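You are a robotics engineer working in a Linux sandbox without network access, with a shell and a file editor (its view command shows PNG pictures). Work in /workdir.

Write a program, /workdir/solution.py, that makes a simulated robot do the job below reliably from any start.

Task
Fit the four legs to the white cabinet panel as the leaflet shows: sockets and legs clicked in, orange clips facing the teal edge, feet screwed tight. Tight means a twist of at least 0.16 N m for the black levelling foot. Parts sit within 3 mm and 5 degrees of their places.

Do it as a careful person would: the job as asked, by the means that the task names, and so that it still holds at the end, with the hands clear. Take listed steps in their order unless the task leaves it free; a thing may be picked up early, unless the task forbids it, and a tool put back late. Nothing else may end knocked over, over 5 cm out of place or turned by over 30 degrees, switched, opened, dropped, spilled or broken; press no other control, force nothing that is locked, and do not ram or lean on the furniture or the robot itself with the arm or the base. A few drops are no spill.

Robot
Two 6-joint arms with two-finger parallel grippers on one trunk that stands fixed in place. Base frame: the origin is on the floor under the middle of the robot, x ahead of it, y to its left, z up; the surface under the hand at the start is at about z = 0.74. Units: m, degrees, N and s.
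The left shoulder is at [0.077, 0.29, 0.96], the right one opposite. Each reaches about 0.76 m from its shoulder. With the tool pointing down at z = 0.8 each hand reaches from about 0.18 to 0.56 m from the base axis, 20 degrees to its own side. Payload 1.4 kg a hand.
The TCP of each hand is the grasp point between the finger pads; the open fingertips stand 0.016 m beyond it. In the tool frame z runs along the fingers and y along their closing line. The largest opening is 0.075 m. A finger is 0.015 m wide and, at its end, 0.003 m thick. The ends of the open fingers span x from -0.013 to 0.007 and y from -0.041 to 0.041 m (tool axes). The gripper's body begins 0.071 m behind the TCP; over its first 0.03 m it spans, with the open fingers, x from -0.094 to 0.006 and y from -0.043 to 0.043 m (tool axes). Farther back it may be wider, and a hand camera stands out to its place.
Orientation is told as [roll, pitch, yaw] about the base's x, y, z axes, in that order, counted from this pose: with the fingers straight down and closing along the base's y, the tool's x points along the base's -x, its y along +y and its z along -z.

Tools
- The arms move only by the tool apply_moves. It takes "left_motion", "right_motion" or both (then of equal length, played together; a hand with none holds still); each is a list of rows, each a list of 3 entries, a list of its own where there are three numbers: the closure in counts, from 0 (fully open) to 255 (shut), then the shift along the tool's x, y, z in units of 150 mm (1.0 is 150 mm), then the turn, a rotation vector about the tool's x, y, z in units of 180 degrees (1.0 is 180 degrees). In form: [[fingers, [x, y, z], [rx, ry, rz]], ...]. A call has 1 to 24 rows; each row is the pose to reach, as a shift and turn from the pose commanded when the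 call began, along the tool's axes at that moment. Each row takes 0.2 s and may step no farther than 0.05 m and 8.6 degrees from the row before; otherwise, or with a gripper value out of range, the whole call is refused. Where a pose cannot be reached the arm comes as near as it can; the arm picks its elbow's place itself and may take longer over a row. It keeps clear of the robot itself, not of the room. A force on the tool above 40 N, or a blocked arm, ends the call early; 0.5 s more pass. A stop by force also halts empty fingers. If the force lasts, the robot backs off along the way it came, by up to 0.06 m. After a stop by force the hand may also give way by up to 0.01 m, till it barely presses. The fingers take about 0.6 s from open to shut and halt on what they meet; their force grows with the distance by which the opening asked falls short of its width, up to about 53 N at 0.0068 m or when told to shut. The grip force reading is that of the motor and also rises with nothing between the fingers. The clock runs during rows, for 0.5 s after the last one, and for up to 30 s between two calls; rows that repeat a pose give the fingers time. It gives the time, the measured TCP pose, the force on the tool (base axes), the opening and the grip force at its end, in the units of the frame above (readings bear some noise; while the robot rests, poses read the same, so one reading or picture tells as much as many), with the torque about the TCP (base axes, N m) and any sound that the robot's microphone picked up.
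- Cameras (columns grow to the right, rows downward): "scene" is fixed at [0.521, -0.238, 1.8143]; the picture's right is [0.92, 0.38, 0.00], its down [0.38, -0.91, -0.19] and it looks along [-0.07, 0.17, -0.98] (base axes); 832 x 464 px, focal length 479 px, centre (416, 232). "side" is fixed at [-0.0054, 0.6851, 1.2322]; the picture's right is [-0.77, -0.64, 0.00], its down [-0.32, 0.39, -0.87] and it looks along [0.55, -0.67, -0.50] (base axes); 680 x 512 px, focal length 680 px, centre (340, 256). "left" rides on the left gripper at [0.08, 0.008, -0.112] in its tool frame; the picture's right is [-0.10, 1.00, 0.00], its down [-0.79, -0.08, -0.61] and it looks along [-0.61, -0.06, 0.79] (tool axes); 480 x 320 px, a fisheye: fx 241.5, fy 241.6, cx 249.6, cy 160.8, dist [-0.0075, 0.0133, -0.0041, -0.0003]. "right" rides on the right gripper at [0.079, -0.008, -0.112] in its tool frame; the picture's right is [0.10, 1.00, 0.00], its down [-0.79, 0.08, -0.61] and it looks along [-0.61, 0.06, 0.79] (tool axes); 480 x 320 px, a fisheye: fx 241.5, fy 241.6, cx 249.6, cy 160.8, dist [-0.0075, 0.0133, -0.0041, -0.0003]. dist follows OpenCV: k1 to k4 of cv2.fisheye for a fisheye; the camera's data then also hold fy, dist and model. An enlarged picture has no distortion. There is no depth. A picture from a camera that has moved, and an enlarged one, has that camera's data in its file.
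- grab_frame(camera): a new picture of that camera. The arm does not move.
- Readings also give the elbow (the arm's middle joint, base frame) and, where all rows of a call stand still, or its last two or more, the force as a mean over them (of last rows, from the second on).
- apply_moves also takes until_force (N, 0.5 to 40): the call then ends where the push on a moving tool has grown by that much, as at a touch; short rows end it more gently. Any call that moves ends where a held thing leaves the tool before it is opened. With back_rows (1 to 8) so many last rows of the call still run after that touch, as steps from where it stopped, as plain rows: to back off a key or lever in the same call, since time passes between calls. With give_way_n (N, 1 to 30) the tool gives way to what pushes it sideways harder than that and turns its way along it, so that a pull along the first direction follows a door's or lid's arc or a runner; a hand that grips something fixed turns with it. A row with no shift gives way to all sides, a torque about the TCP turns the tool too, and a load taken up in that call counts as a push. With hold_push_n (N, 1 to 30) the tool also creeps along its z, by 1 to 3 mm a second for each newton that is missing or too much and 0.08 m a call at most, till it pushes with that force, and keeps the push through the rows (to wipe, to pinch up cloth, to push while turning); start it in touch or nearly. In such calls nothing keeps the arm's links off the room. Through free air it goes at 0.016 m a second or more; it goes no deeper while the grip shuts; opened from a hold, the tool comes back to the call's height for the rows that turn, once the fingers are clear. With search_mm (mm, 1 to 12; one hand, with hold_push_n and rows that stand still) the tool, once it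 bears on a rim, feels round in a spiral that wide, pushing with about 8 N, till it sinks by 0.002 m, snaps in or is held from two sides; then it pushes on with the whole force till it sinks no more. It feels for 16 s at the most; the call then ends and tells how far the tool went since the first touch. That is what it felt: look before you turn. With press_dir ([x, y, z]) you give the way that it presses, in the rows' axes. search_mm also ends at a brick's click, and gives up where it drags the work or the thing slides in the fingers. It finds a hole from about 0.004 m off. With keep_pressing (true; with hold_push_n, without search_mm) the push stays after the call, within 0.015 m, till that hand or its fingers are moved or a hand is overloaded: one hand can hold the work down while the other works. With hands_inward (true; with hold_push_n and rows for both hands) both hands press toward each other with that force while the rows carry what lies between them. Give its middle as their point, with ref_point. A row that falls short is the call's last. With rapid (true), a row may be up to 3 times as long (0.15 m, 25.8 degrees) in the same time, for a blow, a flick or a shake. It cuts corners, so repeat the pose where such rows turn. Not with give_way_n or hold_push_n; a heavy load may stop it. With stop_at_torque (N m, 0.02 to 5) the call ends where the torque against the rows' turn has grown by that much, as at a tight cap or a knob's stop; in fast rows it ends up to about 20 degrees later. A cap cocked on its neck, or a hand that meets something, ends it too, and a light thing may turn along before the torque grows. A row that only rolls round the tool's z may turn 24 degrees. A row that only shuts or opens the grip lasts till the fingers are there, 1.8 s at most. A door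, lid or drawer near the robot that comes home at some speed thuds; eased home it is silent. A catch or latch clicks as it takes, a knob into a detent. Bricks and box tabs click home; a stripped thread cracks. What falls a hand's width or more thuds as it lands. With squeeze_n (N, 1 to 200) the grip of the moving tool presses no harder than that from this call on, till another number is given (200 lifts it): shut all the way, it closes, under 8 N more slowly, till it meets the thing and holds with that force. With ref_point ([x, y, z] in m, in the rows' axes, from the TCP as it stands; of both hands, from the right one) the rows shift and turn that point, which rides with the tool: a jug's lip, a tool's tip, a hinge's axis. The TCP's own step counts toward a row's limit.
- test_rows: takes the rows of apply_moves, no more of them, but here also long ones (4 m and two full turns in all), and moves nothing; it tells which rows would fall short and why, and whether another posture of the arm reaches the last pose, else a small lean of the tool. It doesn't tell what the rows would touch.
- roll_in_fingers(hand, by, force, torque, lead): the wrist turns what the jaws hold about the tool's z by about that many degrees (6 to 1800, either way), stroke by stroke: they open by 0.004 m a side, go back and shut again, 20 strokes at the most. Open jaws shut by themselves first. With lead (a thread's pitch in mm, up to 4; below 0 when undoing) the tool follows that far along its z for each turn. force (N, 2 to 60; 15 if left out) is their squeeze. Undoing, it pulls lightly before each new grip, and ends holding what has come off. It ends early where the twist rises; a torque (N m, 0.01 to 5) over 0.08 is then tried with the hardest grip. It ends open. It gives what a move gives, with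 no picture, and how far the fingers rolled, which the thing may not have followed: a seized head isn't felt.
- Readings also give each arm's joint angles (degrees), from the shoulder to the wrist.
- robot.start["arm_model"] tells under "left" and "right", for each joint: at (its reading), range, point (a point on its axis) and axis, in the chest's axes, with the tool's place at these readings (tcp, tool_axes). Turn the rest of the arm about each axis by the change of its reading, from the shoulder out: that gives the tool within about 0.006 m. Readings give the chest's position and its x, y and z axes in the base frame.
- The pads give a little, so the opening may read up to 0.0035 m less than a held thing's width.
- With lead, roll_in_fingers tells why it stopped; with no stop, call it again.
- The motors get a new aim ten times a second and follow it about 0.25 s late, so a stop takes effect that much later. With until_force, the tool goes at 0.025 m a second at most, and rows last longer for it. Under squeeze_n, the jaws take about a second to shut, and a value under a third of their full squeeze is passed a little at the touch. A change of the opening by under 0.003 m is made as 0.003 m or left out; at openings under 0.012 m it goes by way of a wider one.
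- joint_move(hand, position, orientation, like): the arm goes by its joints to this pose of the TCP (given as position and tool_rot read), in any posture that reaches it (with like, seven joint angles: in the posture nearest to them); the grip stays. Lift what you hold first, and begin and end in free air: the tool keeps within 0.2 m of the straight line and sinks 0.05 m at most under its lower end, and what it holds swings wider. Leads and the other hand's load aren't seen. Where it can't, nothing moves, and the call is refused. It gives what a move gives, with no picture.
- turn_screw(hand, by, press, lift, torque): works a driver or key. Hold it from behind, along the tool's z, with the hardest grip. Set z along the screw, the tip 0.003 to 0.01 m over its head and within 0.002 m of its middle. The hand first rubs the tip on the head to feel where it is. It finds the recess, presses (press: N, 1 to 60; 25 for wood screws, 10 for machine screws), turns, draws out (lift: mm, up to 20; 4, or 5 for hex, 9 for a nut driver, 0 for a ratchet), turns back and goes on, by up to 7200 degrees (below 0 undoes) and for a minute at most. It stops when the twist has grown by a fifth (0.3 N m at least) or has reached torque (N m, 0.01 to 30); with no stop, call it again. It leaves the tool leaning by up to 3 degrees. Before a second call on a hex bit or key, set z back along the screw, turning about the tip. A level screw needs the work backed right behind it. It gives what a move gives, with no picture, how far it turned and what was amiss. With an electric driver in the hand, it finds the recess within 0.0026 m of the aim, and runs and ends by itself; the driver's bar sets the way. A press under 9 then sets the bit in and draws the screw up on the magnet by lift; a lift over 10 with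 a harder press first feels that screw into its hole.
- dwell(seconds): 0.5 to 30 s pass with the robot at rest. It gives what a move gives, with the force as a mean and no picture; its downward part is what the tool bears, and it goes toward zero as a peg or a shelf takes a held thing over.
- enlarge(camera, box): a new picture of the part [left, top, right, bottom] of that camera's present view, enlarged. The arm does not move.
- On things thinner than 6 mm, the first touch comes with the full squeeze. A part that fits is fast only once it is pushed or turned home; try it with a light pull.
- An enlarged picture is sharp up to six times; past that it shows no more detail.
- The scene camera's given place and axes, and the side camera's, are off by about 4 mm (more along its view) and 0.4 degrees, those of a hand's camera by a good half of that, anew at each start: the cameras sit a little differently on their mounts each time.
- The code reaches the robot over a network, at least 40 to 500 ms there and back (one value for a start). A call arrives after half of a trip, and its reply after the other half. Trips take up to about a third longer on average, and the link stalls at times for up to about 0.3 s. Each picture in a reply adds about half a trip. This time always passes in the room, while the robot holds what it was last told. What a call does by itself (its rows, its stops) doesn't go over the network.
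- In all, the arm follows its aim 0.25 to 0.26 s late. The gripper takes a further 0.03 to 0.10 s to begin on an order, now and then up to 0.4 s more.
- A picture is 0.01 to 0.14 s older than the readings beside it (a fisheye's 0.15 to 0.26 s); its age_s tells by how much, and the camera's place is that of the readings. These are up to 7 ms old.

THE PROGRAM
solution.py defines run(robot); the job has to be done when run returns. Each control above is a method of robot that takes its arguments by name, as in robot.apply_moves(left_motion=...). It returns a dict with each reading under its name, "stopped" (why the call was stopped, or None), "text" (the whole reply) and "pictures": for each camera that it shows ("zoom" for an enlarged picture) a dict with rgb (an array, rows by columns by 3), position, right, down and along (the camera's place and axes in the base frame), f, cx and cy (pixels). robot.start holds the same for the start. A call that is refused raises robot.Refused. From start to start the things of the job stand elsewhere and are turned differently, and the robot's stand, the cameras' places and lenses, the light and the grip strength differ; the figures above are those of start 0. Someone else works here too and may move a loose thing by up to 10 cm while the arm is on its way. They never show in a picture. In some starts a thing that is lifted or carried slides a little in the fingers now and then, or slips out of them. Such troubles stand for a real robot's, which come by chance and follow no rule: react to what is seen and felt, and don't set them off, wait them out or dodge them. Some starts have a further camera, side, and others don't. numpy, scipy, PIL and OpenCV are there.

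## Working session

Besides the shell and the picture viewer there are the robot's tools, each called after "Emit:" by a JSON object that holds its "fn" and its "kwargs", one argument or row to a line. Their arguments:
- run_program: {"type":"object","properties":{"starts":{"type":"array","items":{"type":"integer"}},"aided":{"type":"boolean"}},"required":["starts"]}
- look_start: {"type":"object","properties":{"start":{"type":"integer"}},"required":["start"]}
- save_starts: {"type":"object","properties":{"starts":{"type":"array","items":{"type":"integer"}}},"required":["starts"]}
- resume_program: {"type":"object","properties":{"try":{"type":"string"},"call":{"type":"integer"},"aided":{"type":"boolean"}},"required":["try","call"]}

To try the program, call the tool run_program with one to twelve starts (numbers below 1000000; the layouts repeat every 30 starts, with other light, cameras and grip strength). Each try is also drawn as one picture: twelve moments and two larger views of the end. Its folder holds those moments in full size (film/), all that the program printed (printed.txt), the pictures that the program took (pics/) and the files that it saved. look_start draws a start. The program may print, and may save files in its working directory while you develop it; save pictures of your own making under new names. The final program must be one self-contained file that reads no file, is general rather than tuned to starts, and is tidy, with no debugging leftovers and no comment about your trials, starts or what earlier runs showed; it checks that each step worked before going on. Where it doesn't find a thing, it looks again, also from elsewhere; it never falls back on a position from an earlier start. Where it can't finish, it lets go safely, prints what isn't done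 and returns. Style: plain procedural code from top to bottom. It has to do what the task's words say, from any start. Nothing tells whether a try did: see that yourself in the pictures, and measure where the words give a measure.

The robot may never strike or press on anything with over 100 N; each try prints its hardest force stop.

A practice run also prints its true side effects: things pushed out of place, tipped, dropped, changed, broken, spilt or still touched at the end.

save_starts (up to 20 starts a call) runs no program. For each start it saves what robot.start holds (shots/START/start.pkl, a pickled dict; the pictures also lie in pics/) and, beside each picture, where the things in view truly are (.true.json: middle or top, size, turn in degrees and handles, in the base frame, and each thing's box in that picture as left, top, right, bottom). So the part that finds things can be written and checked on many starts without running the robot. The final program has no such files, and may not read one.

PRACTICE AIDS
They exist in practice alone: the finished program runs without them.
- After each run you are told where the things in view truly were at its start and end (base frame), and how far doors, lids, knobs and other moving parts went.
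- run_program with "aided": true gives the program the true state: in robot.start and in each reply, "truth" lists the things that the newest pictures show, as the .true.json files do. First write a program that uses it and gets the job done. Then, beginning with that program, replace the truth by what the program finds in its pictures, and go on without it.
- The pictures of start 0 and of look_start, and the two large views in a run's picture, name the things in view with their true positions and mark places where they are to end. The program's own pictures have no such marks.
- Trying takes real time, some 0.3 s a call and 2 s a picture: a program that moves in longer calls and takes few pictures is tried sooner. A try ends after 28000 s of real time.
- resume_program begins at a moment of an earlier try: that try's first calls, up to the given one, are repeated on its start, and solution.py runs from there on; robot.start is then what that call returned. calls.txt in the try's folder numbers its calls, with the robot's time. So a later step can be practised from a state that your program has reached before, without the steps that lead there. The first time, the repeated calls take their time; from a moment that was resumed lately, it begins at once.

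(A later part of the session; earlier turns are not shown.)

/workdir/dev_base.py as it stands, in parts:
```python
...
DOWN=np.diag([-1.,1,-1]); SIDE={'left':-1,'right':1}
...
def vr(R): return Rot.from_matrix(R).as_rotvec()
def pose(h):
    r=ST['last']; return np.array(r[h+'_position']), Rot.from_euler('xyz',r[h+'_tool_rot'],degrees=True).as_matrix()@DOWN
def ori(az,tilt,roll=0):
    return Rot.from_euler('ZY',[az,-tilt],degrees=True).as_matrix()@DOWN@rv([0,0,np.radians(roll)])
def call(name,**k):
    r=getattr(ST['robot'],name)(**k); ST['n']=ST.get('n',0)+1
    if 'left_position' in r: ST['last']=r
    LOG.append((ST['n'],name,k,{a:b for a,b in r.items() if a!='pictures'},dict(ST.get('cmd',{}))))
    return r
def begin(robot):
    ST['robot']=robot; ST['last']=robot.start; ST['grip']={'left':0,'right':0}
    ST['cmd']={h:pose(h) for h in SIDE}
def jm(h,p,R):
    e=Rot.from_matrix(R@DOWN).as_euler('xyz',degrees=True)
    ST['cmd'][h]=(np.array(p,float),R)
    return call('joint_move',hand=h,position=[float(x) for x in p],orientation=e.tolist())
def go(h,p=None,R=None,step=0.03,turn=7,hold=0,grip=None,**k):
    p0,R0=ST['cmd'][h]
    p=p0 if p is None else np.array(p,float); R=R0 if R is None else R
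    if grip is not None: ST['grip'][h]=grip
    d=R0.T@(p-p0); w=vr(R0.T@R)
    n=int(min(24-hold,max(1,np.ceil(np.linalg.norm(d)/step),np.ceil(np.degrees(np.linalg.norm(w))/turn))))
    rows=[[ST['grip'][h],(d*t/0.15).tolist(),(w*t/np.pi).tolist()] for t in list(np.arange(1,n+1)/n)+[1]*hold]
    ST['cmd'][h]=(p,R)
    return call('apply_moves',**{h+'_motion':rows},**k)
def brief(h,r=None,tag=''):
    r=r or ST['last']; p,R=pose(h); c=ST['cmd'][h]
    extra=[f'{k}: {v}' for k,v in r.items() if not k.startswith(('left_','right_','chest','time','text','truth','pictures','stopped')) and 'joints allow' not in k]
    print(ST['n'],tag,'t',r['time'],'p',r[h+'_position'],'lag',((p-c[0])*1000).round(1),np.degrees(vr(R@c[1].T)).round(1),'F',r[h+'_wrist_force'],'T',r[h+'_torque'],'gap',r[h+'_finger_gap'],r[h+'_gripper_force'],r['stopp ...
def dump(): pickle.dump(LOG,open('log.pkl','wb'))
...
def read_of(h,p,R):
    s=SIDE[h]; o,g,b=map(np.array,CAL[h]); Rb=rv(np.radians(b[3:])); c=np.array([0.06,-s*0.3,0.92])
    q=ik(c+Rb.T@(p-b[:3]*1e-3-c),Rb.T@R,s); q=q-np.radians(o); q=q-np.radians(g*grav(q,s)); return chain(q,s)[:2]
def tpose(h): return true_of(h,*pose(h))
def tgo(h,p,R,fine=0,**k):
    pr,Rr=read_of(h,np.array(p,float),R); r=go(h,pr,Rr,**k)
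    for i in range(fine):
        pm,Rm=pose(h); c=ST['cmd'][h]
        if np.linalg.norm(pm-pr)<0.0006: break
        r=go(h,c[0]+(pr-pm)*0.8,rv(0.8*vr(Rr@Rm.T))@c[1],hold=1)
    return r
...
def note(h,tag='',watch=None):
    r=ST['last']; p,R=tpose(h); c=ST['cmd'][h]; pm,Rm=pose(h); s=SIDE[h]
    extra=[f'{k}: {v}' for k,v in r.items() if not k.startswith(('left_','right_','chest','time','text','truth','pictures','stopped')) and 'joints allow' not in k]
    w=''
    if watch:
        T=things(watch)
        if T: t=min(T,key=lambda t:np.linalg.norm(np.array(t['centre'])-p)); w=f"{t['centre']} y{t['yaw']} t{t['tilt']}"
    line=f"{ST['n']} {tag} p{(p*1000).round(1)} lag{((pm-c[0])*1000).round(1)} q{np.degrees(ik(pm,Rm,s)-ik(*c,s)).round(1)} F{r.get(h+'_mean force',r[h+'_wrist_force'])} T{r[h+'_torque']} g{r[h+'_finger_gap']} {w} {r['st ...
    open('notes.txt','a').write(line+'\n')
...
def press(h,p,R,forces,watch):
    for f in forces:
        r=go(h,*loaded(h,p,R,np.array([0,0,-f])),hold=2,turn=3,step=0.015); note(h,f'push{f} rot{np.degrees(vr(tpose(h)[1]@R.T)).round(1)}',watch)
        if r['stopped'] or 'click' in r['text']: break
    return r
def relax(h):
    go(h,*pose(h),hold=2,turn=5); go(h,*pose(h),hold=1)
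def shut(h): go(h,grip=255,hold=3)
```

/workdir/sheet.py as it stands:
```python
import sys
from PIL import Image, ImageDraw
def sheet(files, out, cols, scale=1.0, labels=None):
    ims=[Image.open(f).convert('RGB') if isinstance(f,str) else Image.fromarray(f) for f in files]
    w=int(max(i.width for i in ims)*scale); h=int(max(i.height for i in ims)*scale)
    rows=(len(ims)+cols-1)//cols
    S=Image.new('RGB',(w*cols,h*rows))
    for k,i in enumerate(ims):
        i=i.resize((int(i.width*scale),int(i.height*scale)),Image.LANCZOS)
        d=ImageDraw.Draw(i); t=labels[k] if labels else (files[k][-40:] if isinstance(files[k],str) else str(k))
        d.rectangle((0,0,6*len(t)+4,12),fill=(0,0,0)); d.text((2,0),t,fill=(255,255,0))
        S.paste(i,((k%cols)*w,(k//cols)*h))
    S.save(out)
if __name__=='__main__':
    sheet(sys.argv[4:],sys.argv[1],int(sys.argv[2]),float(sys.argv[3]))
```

Emit:
{"fn": "run_program", "kwargs": {
  "starts": [0],
  "aided": true
}}

```text
start 0: the program ran to its end; ended at 106 s after 87 calls; force stops 1, the hardest at 42 N; side effects: leg tube is still touched; picture: runs/007_start0/film.png
truly, at the start (base frame, m): white cabinet panel middle [0.452, -0.03, 0.749], turned -90.0 degrees; orange plinth clip middle [0.747, 0.214, 0.748], turned -70.0 degrees; orange plinth clip middle [0.66, -0.362, 0.748], turned -156.0 degrees; black leg socket middle [0.421, 0.191, 0.764], turned -82.0 degrees; grey cabinet leg middle [0.302, 0.321, 0.756], turned 141.0 degrees; black levelling foot middle [0.542, 0.313, 0.757], turned -110.0 degrees; black leg socket middle [0.44, -0.247, 0.764], turned -90.0 degrees; grey cabinet leg middle [0.34, -0.398, 0.756], turned -73.0 degrees; black levelling foot middle [0.268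, -0.184, 0.757], turned 81.0 degrees; black leg socket middle [0.573, 0.201, 0.76], turned -158.0 degrees; grey cabinet leg middle [0.304, 0.194, 0.756], turned -56.0 degrees; black levelling foot middle [0.274, 0.101, 0.757], turned 166.0 degrees; black leg socket middle [0.584, -0.243, 0.76], turned -147.0 degrees; grey cabinet leg middle [0.473, -0.359, 0.756], turned -105.0 degrees; black levelling foot middle [0.327, -0.294, 0.757], turned -22.0 degrees; socket rack middle [0.485, -0.247, 0.748], turned -90.0 degrees
truly, at the end (base frame, m): white cabinet panel middle [0.5, -0.012, 0.749], turned -76.0 degrees; orange plinth clip middle [0.747, 0.214, 0.748], turned -70.0 degrees; orange plinth clip middle [0.66, -0.362, 0.748], turned -156.0 degrees; black leg socket middle [0.325, 0.043, 0.766], turned -52.0 degrees; grey cabinet leg middle [0.302, 0.321, 0.756], turned 141.0 degrees; black levelling foot middle [0.542, 0.313, 0.757], turned -110.0 degrees; black leg socket middle [0.59, -0.128, 0.778], turned -103.0 degrees; grey cabinet leg middle [0.34, -0.398, 0.756], turned -73.0 degrees; black levelling foot middle [0.268, -0.184, 0.757], turned 81.0 degrees; black leg socket middle [0.573, 0.201, 0.76], turned -158.0 degrees; grey cabinet leg middle [0.382, 0.075, 0.839], turned 146.0 degrees; black levelling foot middle [0.274, 0.101, 0.757], turned 166.0 degrees; black leg socket middle [0.584, -0.243, 0.76], turned -147.0 degrees; grey cabinet leg middle [0.473, -0.359, 0.756], turned -105.0 degrees; black levelling foot middle [0.327, -0.294, 0.757], turned -22.0 degrees; socket rack middle [0.465, 0.197, 0.748], turned -82.0 degrees
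```

```bash
cd /workdir; R=$(ls -d runs/* | tail -1); cat $R/notes.txt | sed 's/ T\[[^]]*\]//; s/ lag\[[^]]*\]//; s/  */ /g'; python3 sheet.py v/a.png 4 0.6 $R/z_*.png
```

```text
8 at p[ 438.6 -247. 778.4] q[-0.1 -0.3 0.1 -0.2 0.3 -0. ] F[-0.3, -1.3, -3.3] g0.075 [0.44, -0.247, 0.764] y-90.0 t0 
9 shut p[ 438.2 -246.6 777.9] q[-0.1 -0.2 0.1 -0.1 -0. -0.1] F[0.05, -0.33, 1.28] g0.0538 [0.439, -0.245, 0.764] y-89.0 t0 
13 over p[ 529.7 -136.2 832. ] q[-0.3 -0.4 0.1 0.7 -0.2 -0.1] F[-2.3, -1.1, 0.0] g0.0538 [0.532, -0.136, 0.819] y-80.0 t0 
18 near p[ 529.4 -134.4 794.4] q[-0.1 -0. 0.2 0.3 -0.1 0.1] F[0.0, 0.2, -0.5] g0.0538 [0.531, -0.134, 0.78] y-79.0 t0 
19 push0 rot[-0.2 -0.1 -0.1] p[ 529.7 -135.9 789.5] q[-0. -0.4 0. 0.4 0.2 -0.1] F[1.28, 0.33, 1.41] g0.0538 [0.531, -0.134, 0.776] y-79.0 t3 
20 push3 rot[-0.1 0.1 -0.1] p[ 529.3 -136.5 787.6] q[-0.1 -1.3 -0.6 -1.9 -0.1 -0.1] F[0.12, 0.78, 4.62] g0.0538 [0.531, -0.134, 0.775] y-79.0 t3 
21 push6 rot[-0.1 0.2 0. ] p[ 528.4 -135.9 785.8] q[-0. -2.2 -1.2 -4.1 -0.1 -0.1] F[0.97, 0.92, 5.63] g0.0538 [0.531, -0.134, 0.774] y-79.0 t3 
22 push9 rot[-0.1 0.1 0.1] p[ 527.3 -135.7 783.1] q[ 0. -3.1 -1.4 -7. -0.2 -0.1] F[1.95, 0.57, 7.43] g0.0538 [0.531, -0.134, 0.773] y-79.0 t3 
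23 push12 rot[-0.3 0.6 0. ] p[ 526.1 -135.9 781. ] q[ 0.1 -3.9 -2.5 -8.4 -0.2 0.1] F[2.16, 0.65, 10.55] g0.0538 [0.531, -0.134, 0.772] y-79.0 t3 
24 push15 rot[-0.4 1.1 0.1] p[ 526. -136.7 779.1] q[-0. -4.6 -3.7 -9.9 -0.4 -0. ] F[1.03, 0.69, 13.04] g0.0538 [0.531, -0.134, 0.771] y-79.0 t4 
25 push18 rot[ 0.3 -0.4 0.1] p[ 531.5 -134.4 784.1] q[ -0.1 -6. -4.4 -13.4 -0.6 -0. ] F[1.81, 1.05, 14.51] g0.0538 [0.533, -0.133, 0.771] y-79.0 t5 stopped in row 4 (right hand): the arm was blocked; the commanded pose is now the measured one ['stops so far: 1']
26 end p[ 531.5 -134.4 784.1] q[ -0.1 -6. -4.4 -13.4 -0.6 -0. ] F[1.81, 1.05, 14.51] g0.0538 [0.533, -0.133, 0.771] y-79.0 t5 stopped in row 4 (right hand): the arm was blocked; the commanded pose is now the measured one ['stops so far: 1']
28 relax p[591.1 -97.9 912.6] q[ 0.3 -6.2 2. -13.5 -0.5 0.3] F[-0.8, -0.5, -4.7] g0.0538 [0.598, -0.092, 0.9] y-76.0 t21 ['stops so far: 1']
31 up p[ 555. -120.5 972.1] q[ 0.2 -12.1 8. -17.6 -0.6 0.3] F[-6.0, -2.9, -1.6] g0.075 [0.594, -0.118, 0.778] y-103.0 t29 ['stops so far: 1']
38 at p[420.8 191.4 778.9] q[-0.1 -0.4 0.1 0.1 -0.1 -0.2] F[-1.1, 1.1, 0.6] g0.075 [0.421, 0.191, 0.764] y-82.0 t0 ['stops so far: 1']
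39 shut p[421.7 191.2 778.6] q[-0.1 -0.3 -0.1 0.1 -0.1 -0.2] F[2.5, -0.76, 0.49] g0.0428 [0.421, 0.191, 0.764] y-82.0 t0 ['stops so far: 1']
43 over p[382. 74.8 831.7] q[-0.4 -0.1 -0.2 -0.2 -0.2 -0.4] F[6.7, -5.3, -1.0] g0.0428 [0.382, 0.075, 0.817] y-82.0 t0 ['stops so far: 1']
48 near p[376.6 76.8 793.3] q[-0.1 0.1 0.5 -0.2 -0.1 0.1] F[1.8, 0.0, -0.3] g0.0428 [0.376, 0.078, 0.778] y-82.0 t1 ['stops so far: 1']
49 push0 rot[ 0.2 0.4 -0. ] p[377.9 76.2 792.4] q[-0. -0.7 -0. 1.1 -0.1 -0.1] F[-1.95, 1.6, 3.1] g0.0428 [0.377, 0.077, 0.778] y-82.0 t1 ['stops so far: 1']
50 push3 rot[ 0.2 0.4 -0. ] p[377.8 76. 792.3] q[ 0. -1.5 -0.4 2.2 -0.2 -0. ] F[-1.48, 1.77, 6.83] g0.0428 [0.377, 0.077, 0.778] y-82.0 t1 ['stops so far: 1']
51 push6 rot[0.2 0.3 0.1] p[378. 76.6 792.1] q[-0. -2.3 -0.8 3.3 -0.2 0. ] F[-1.59, 1.32, 10.07] g0.0428 [0.377, 0.077, 0.778] y-82.0 t1 ['stops so far: 1']
52 push9 rot[0.2 0.3 0.1] p[378.3 77.1 792.2] q[-0.1 -3.2 -1.2 4.4 -0.3 -0.1] F[-2.44, 0.78, 13.39] g0.0428 [0.377, 0.077, 0.778] y-82.0 t1 ['stops so far: 1']
53 push12 rot[0.3 0.3 0.1] p[378. 76.7 792.1] q[-0. -4. -1.6 5.5 -0.3 0. ] F[-3.29, 2.23, 16.1] g0.0428 [0.377, 0.077, 0.778] y-82.0 t1 ['stops so far: 1']
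54 push15 rot[0.3 0.3 0.1] p[377.6 76.5 792. ] q[ 0. -4.9 -1.9 6.6 -0.4 0.1] F[0.01, 0.3, 19.45] g0.0428 [0.377, 0.077, 0.778] y-82.0 t0 ['stops so far: 1']
55 push18 rot[0.3 0.3 0.1] p[377.6 76.8 791.9] q[ 0. -5.7 -2.2 7.7 -0.5 0. ] F[0.34, -0.39, 21.97] g0.0428 [0.377, 0.077, 0.778] y-82.0 t0 ['stops so far: 1']
56 push21 rot[0.3 0.3 0.2] p[377.6 77. 791.9] q[-0. -6.6 -2.6 8.8 -0.6 0.1] F[0.52, -0.5, 25.71] g0.0428 [0.377, 0.077, 0.778] y-82.0 t0 ['stops so far: 1']
57 push24 rot[0.3 0.3 0.1] p[377.2 76.5 791.8] q[ 0.1 -7.4 -3. 9.9 -0.8 0.1] F[-1.75, 1.61, 28.26] g0.0428 [0.377, 0.077, 0.778] y-82.0 t0 ['stops so far: 1']
58 push27 rot[0.4 0.5 0.1] p[376.5 77.4 791.1] q[ 0. -8.2 -3.2 11. -0.9 -0. ] F[-0.7, 0.58, 30.79] g0.0428 [0.377, 0.077, 0.778] y-82.0 t0 ['stops so far: 1']
59 push30 rot[0.8 1.1 0.2] p[374.1 79.1 786.8] q[-0. -8.5 -3.3 12.1 -1. 0.1] F[0.05, -0.11, 33.28] g0.0428 [0.377, 0.077, 0.778] y-82.0 t0 ['stops so far: 1']
60 push33 rot[0.9 1.1 0.1] p[374.5 79.3 786.2] q[-0. -9.2 -4. 13.3 -1. 0. ] F[-2.84, 1.95, 35.41] g0.0428 [0.377, 0.077, 0.778] y-82.0 t0 ['stops so far: 1']
61 push36 rot[1.6 2.9 0.1] p[367.9 83.4 794.6] q[ -0.2 -10.6 -4.8 17.4 -1.5 -0.1] F[-0.2, -0.8, 39.49] g0.0428 [0.366, 0.084, 0.781] y-82.0 t3 stopped in row 3 (left hand): the force on the tool passed its limit at 42 N (the readings are from after the stop); the commanded pose is now the measured one ['stops so far: 2, the hardest at 42 N']
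62 end p[367.9 83.4 794.6] q[ -0.2 -10.6 -4.8 17.4 -1.5 -0.1] F[-0.2, -0.8, 39.49] g0.0428 [0.372, 0.08, 0.78] y-82.0 t2 stopped in row 3 (left hand): the force on the tool passed its limit at 42 N (the readings are from after the stop); the commanded pose is now the measured one ['stops so far: 2, the hardest at 42 N']
64 relax p[373.5 79.5 923.1] q[-0.2 0.2 -9.9 9.6 -0.4 -0.1] F[2.5, -2.0, 0.4] g0.0428 [0.372, 0.079, 0.909] y-82.0 t3 ['left hand out of reach, approached as far as the arm can: row 2 (row 2: joint 4 at its end (1 is at the shoulder); short by 0.017 m and 0.0 degrees)', 'stops so far: 2, the hardest at 42 N']
67 up p[381. 74.2 924.6] q[ -0.4 0.3 -10.3 10.2 -0.8 -0. ] F[-7.6, 4.8, -2.0] g0.075 [0.325, 0.043, 0.766] y-52.0 t104 ['stops so far: 2, the hardest at 42 N']
76 at p[327.9 209.6 759.2] q[ 0.2 -6.8 0.2 6.6 -1.3 0.1] F[-3.8, 0.0, 1.9] g0.0538 [0.304, 0.194, 0.756] y-56.0 t90 ['stops so far: 2, the hardest at 42 N']
78 shut p[328.1 210.4 759.4] q[ 0.1 -6.7 0.1 6.7 -1.1 -0.2] F[-1.49, -0.37, 0.47] g0.0308 [0.304, 0.193, 0.756] y-73.0 t90 ['stops so far: 2, the hardest at 42 N']
87 near p[378.9 74.9 869.6] q[-0.5 -4.2 -0.5 4.7 -0.6 0.2] F[1.2, 0.6, 0.3] g0.0308 [0.382, 0.075, 0.839] y146.0 t1 ['stops so far: 2, the hardest at 42 N']
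```

View /workdir/v/a.png

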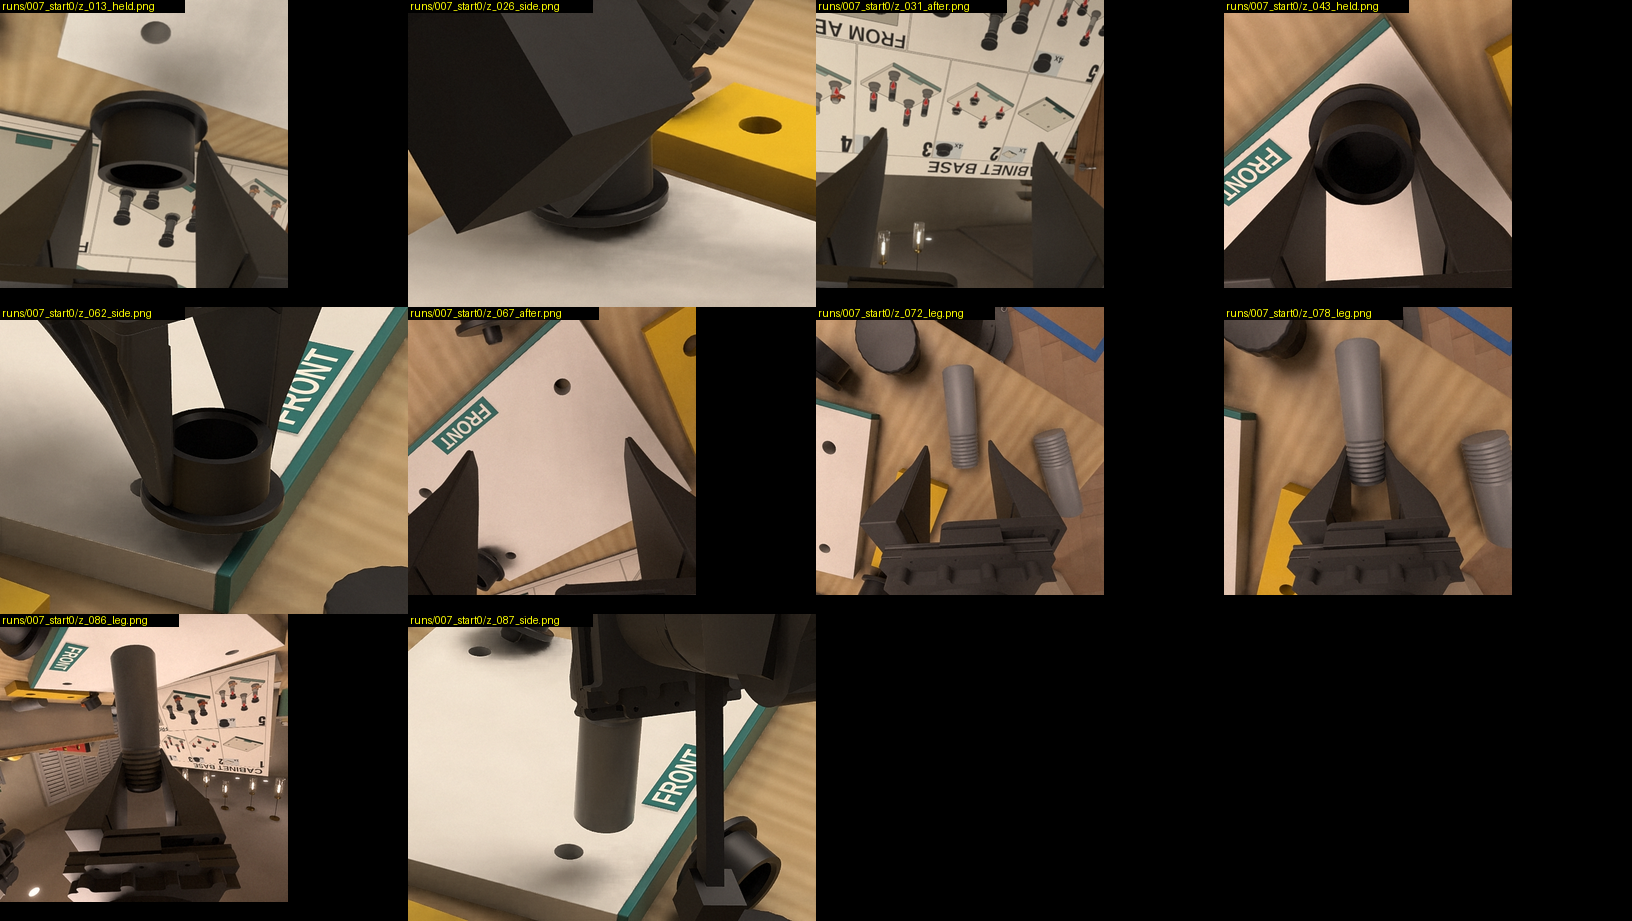

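```bash
cd /workdir; python3 - <<'E'
s=open('dev_base.py').read()
s=s.replace("    return call('apply_moves',**{h+'_motion':rows},**k)\n","    r=call('apply_moves',**{h+'_motion':rows},**k)\n    ST['asked']=(p,R)\n    if r['stopped']: ST['cmd'][h]=pose(h)\n    return r\n")
s=s.replace("lag{((pm-c[0])*1000).round(1)}","lag{((pm-c[0])*1000).round(0)} {np.linalg.norm(pm-ST.get('asked',c)[0])*1000:.0f}mm {np.degrees(np.linalg.norm(vr(Rm@ST.get('asked',c)[1].T))):.1f}deg").replace(" T{r[h+'_torque']}","").replace("'stopped')) and","'stopped','stops')) and")
open('dev_base.py','w').write(s)
E
cat > exp.py <<'E'
def run(robot):
    begin(robot); h='right'
    jm('left',[0.25,0.45,1.0],DOWN); shut(h)
    for tilt,x in ((10,0.50),(25,0.53),(45,0.55)):
        R=ori(25,tilt); t=np.array([x,-0.06,0.775])
        jm(h,*read_of(h,t+[0,0,0.08],R))
        tgo(h,t+[0,0,0.003],R,step=0.015)
        press(h,t,R,[10,14,17,20,23,26,29,32,35] if tilt>20 else [10,20,30,34,38],None)
        relax(h); note(h,'relax')
    for tilt,x in ((25,0.53),(45,0.55)):
        R=ori(25,tilt); t=np.array([x,-0.06,0.775])
        tgo(h,t+[0,0,0.03],R); tgo(h,t+[0,0,0.003],R,step=0.015)
        for i in range(2):
            d=(R.T@[0,0,-1]).tolist()
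            r=call('apply_moves',right_motion=[[255,[0,0,0],[0,0,0]]]*20,hold_push_n=30,press_dir=d,keep_pressing=True); note(h,f'hold rot{np.degrees(vr(tpose(h)[1]@R.T)).round(1)}','panel')
        jm(h,*read_of(h,t+[0,0,0.08],R))
    dump()
E
cat dev_base.py exp.py > solution.py
```

```text
(no output)
```

Emit:
{"fn": "run_program", "kwargs": {
  "starts": [0],
  "aided": true
}}

```text
start 0: the program ran to its end; ended at 68 s after 38 calls; force stops 1, the hardest at 40 N; side effects: none; picture: runs/008_start0/film.png
truly, at the start (base frame, m): white cabinet panel middle [0.452, -0.03, 0.749], turned -90.0 degrees; orange plinth clip middle [0.747, 0.214, 0.748], turned -70.0 degrees; orange plinth clip middle [0.66, -0.362, 0.748], turned -156.0 degrees; black leg socket middle [0.421, 0.191, 0.764], turned -82.0 degrees; grey cabinet leg middle [0.302, 0.321, 0.756], turned 141.0 degrees; black levelling foot middle [0.542, 0.313, 0.757], turned -110.0 degrees; black leg socket middle [0.44, -0.247, 0.764], turned -90.0 degrees; grey cabinet leg middle [0.34, -0.398, 0.756], turned -73.0 degrees; black levelling foot middle [0.268, -0.184, 0.757], turned 81.0 degrees; black leg socket middle [0.573, 0.201, 0.76], turned -158.0 degrees; grey cabinet leg middle [0.304, 0.194, 0.756], turned -56.0 degrees; black levelling foot middle [0.274, 0.101, 0.757], turned 166.0 degrees; black leg socket middle [0.584, -0.243, 0.76], turned -147.0 degrees; grey cabinet leg middle [0.473, -0.359, 0.756], turned -105.0 degrees; black levelling foot middle [0.327, -0.294, 0.757], turned -22.0 degrees; socket rack middle [0.485, -0.247, 0.748], turned -90.0 degrees
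truly, at the end (base frame, m): white cabinet panel middle [0.451, -0.03, 0.749], turned -90.0 degrees; orange plinth clip middle [0.747, 0.214, 0.748], turned -70.0 degrees; orange plinth clip middle [0.66, -0.362, 0.748], turned -156.0 degrees; black leg socket middle [0.421, 0.191, 0.764], turned -82.0 degrees; grey cabinet leg middle [0.302, 0.321, 0.756], turned 141.0 degrees; black levelling foot middle [0.542, 0.313, 0.757], turned -110.0 degrees; black leg socket middle [0.44, -0.247, 0.764], turned -90.0 degrees; grey cabinet leg middle [0.34, -0.398, 0.756], turned -73.0 degrees; black levelling foot middle [0.268, -0.184, 0.757], turned 81.0 degrees; black leg socket middle [0.573, 0.201, 0.76], turned -158.0 degrees; grey cabinet leg middle [0.304, 0.194, 0.756], turned -56.0 degrees; black levelling foot middle [0.274, 0.101, 0.757], turned 166.0 degrees; black leg socket middle [0.584, -0.243, 0.76], turned -147.0 degrees; grey cabinet leg middle [0.473, -0.359, 0.756], turned -105.0 degrees; black levelling foot middle [0.327, -0.294, 0.757], turned -22.0 degrees; cabinet leg leaflet middle [0.781, -0.049, 0.873], turned -86.0 degrees
```

```bash
cd /workdir; R=$(ls -d runs/* | tail -1); cat $R/notes.txt | sed 's/  */ /g' | cut -c1-400
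```

```text
5 push10 rot[-0.4 0.5 -0. ] p[497.1 -61.3 773.3] lag[20. 13. 37.] 44mm 5.7deg q[ 0.1 -3.6 -1.7 -0.4 -0.3 0.1] F[0.62, 1.1, 11.02] g0.0 
6 push20 rot[-0.3 0.8 0.1] p[495.9 -61.3 771. ] lag[45. 28. 69.] 87mm 11.9deg q[ 0.1 -7.1 -3.4 -1.3 -0.9 0.1] F[1.55, 1.77, 20.02] g0.0 
7 push30 rot[-0.9 1.5 0.3] p[492.4 -62.1 764.9] lag[70. 44. 94.] 125mm 17.3deg q[ 0.2 -10.1 -5.3 -1.8 -1.1 0.2] F[2.09, 1.76, 28.41] g0.0 
8 push34 rot[-0.2 0.4 0.2] p[496.6 -59.3 775.3] lag[0. 0. 0.] 155mm 21.1deg q[0. 0. 0. 0. 0. 0.] F[6.37, 3.62, 32.1] g0.0 stopped in row 4 (right hand): the arm was blocked (hand on something outside); the commanded pose is now the measured one 
10 relax p[496.8 -59.1 774.9] lag[ 0. 0. -0.] 0mm 0.3deg q[ 0. 0.5 -0.9 0.7 -0. -0.1] F[-3.8, -2.1, 4.4] g0.0 
13 push10 rot[-0.4 1.1 0.1] p[523.7 -62. 772.8] lag[36. 20. 46.] 62mm 9.5deg q[ 0.1 -4.1 -1.7 -3.7 -0.4 0.1] F[1.53, 1.33, 11.4] g0.0 
14 push14 rot[-0.6 1.4 0.1] p[522.8 -62.1 772. ] lag[53. 30. 62.] 87mm 13.4deg q[ 0.1 -5.4 -3.1 -5. -0.4 0.1] F[1.49, 1.32, 14.5] g0.0 
15 push17 rot[-0.8 1.7 0.1] p[521.7 -62.3 770.8] lag[65. 37. 72.] 104mm 16.3deg q[ 0.2 -6.4 -3.8 -6.1 -0.4 0.2] F[-0.51, 0.46, 17.27] g0.0 
16 push20 rot[-1. 1.9 0.2] p[520.3 -62.8 769.1] lag[78. 44. 81.] 121mm 19.3deg q[ 0.2 -7.5 -4.4 -7.4 -0.4 0.2] F[0.01, 0.79, 20.37] g0.0 
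17 push23 rot[-1.2 2.4 0.2] p[519. -63.2 767.2] lag[91. 51. 89.] 137mm 22.0deg q[ 0.3 -8.3 -5.4 -8.3 -0.5 0.2] F[1.35, 1.36, 22.85] g0.0 
18 push26 rot[-1.1 2.3 0.2] p[518.3 -63.1 766.4] lag[105. 59. 97.] 155mm 25.3deg q[ 0.3 -9.5 -5.6 -10.1 -0.6 0.3] F[2.22, 2.14, 25.31] g0.0 
19 push29 rot[0. 0.1 0.3] p[526.5 -58.3 776. ] lag[0. 0. 0.] 187mm 31.0deg q[0. 0. 0. 0. 0. 0.] F[2.52, 1.95, 27.6] g0.0 stopped in row 4 (right hand): the arm was blocked (hand on something outside); the commanded pose is now the measured one 
21 relax p[525.8 -58.5 775.3] lag[-1. 1. -0.] 1mm 0.0deg q[ 0.1 -0. 0.1 -0.1 0. 0.1] F[-4.6, -3.8, 2.8] g0.0 
24 push10 rot[-0.4 1.4 0.3] p[544.9 -61. 771.1] lag[54. 29. 64.] 89mm 14.3deg q[ 0. -3.9 -2.7 -7.7 -0.4 0. ] F[-1.9, -0.63, 12.04] g0.0 
25 push14 rot[-0.5 1.5 0.3] p[542.5 -61. 768.7] lag[78. 42. 83.] 122mm 20.4deg q[ 0.2 -5.4 -3.4 -11.6 -0.4 0.1] F[-0.13, 0.7, 15.73] g0.0 
26 push17 rot[ 0.9 -1.3 0.4] p[553.1 -55.5 780.2] lag[0. 0. 0.] 165mm 28.3deg q[0. 0. 0. 0. 0. 0.] F[-1.5, -0.21, 17.19] g0.0 stopped in row 4 (right hand): the arm was blocked (hand on something outside); the commanded pose is now the measured one 
28 relax p[546.5 -59.5 775. ] lag[-2. -1. -2.] 3mm 0.9deg q[-0. 0. -0.1 1. -0. -0. ] F[0.1, 0.9, -0.7] g0.0 
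31 hold rot[ 1.8 -3.2 0.2] p[548.8 -48.9 769.9] lag[19. 11. -7.] 23mm 3.7deg q[ 0.1 2.8 -2.4 -4.2 -0.1 -0. ] F[-6.98, -4.17, 20.43] g0.0 [0.452, -0.03, 0.749] y-90.0 t0 
32 hold rot[ 5.6 -12.2 -0.2] p[587.5 -33.4 757.6] lag[ 57. 26. -17.] 65mm 13.6deg q[ -0.1 6.8 -3. -17.4 0.8 -0.1] F[-9.62, -5.72, 25.83] g0.0 [0.452, -0.03, 0.749] y-90.0 t0 stopped in row 10 (right hand): the force on the tool passed its limit at 40 N (the readings are from after the stop); the commanded pose is now the measured one 
36 hold rot[ 2.7 -5.7 0. ] p[579.3 -43.2 758.7] lag[ 29. 16. -18.] 38mm 6.4deg q[ 0.3 7.3 -4.1 -9.6 0.4 0.1] F[-7.25, -3.87, 13.52] g0.0 [0.452, -0.03, 0.749] y-90.0 t0 
37 hold rot[ 2.4 -5.1 0. ] p[581.2 -41.8 755.1] lag[ 31. 18. -22.] 42mm 5.7deg q[ 0.3 8.3 -5.7 -8.3 0.4 0.1] F[-13.8, -7.4, 30.03] g0.0 [0.452, -0.03, 0.749] y-90.0 t0 
```

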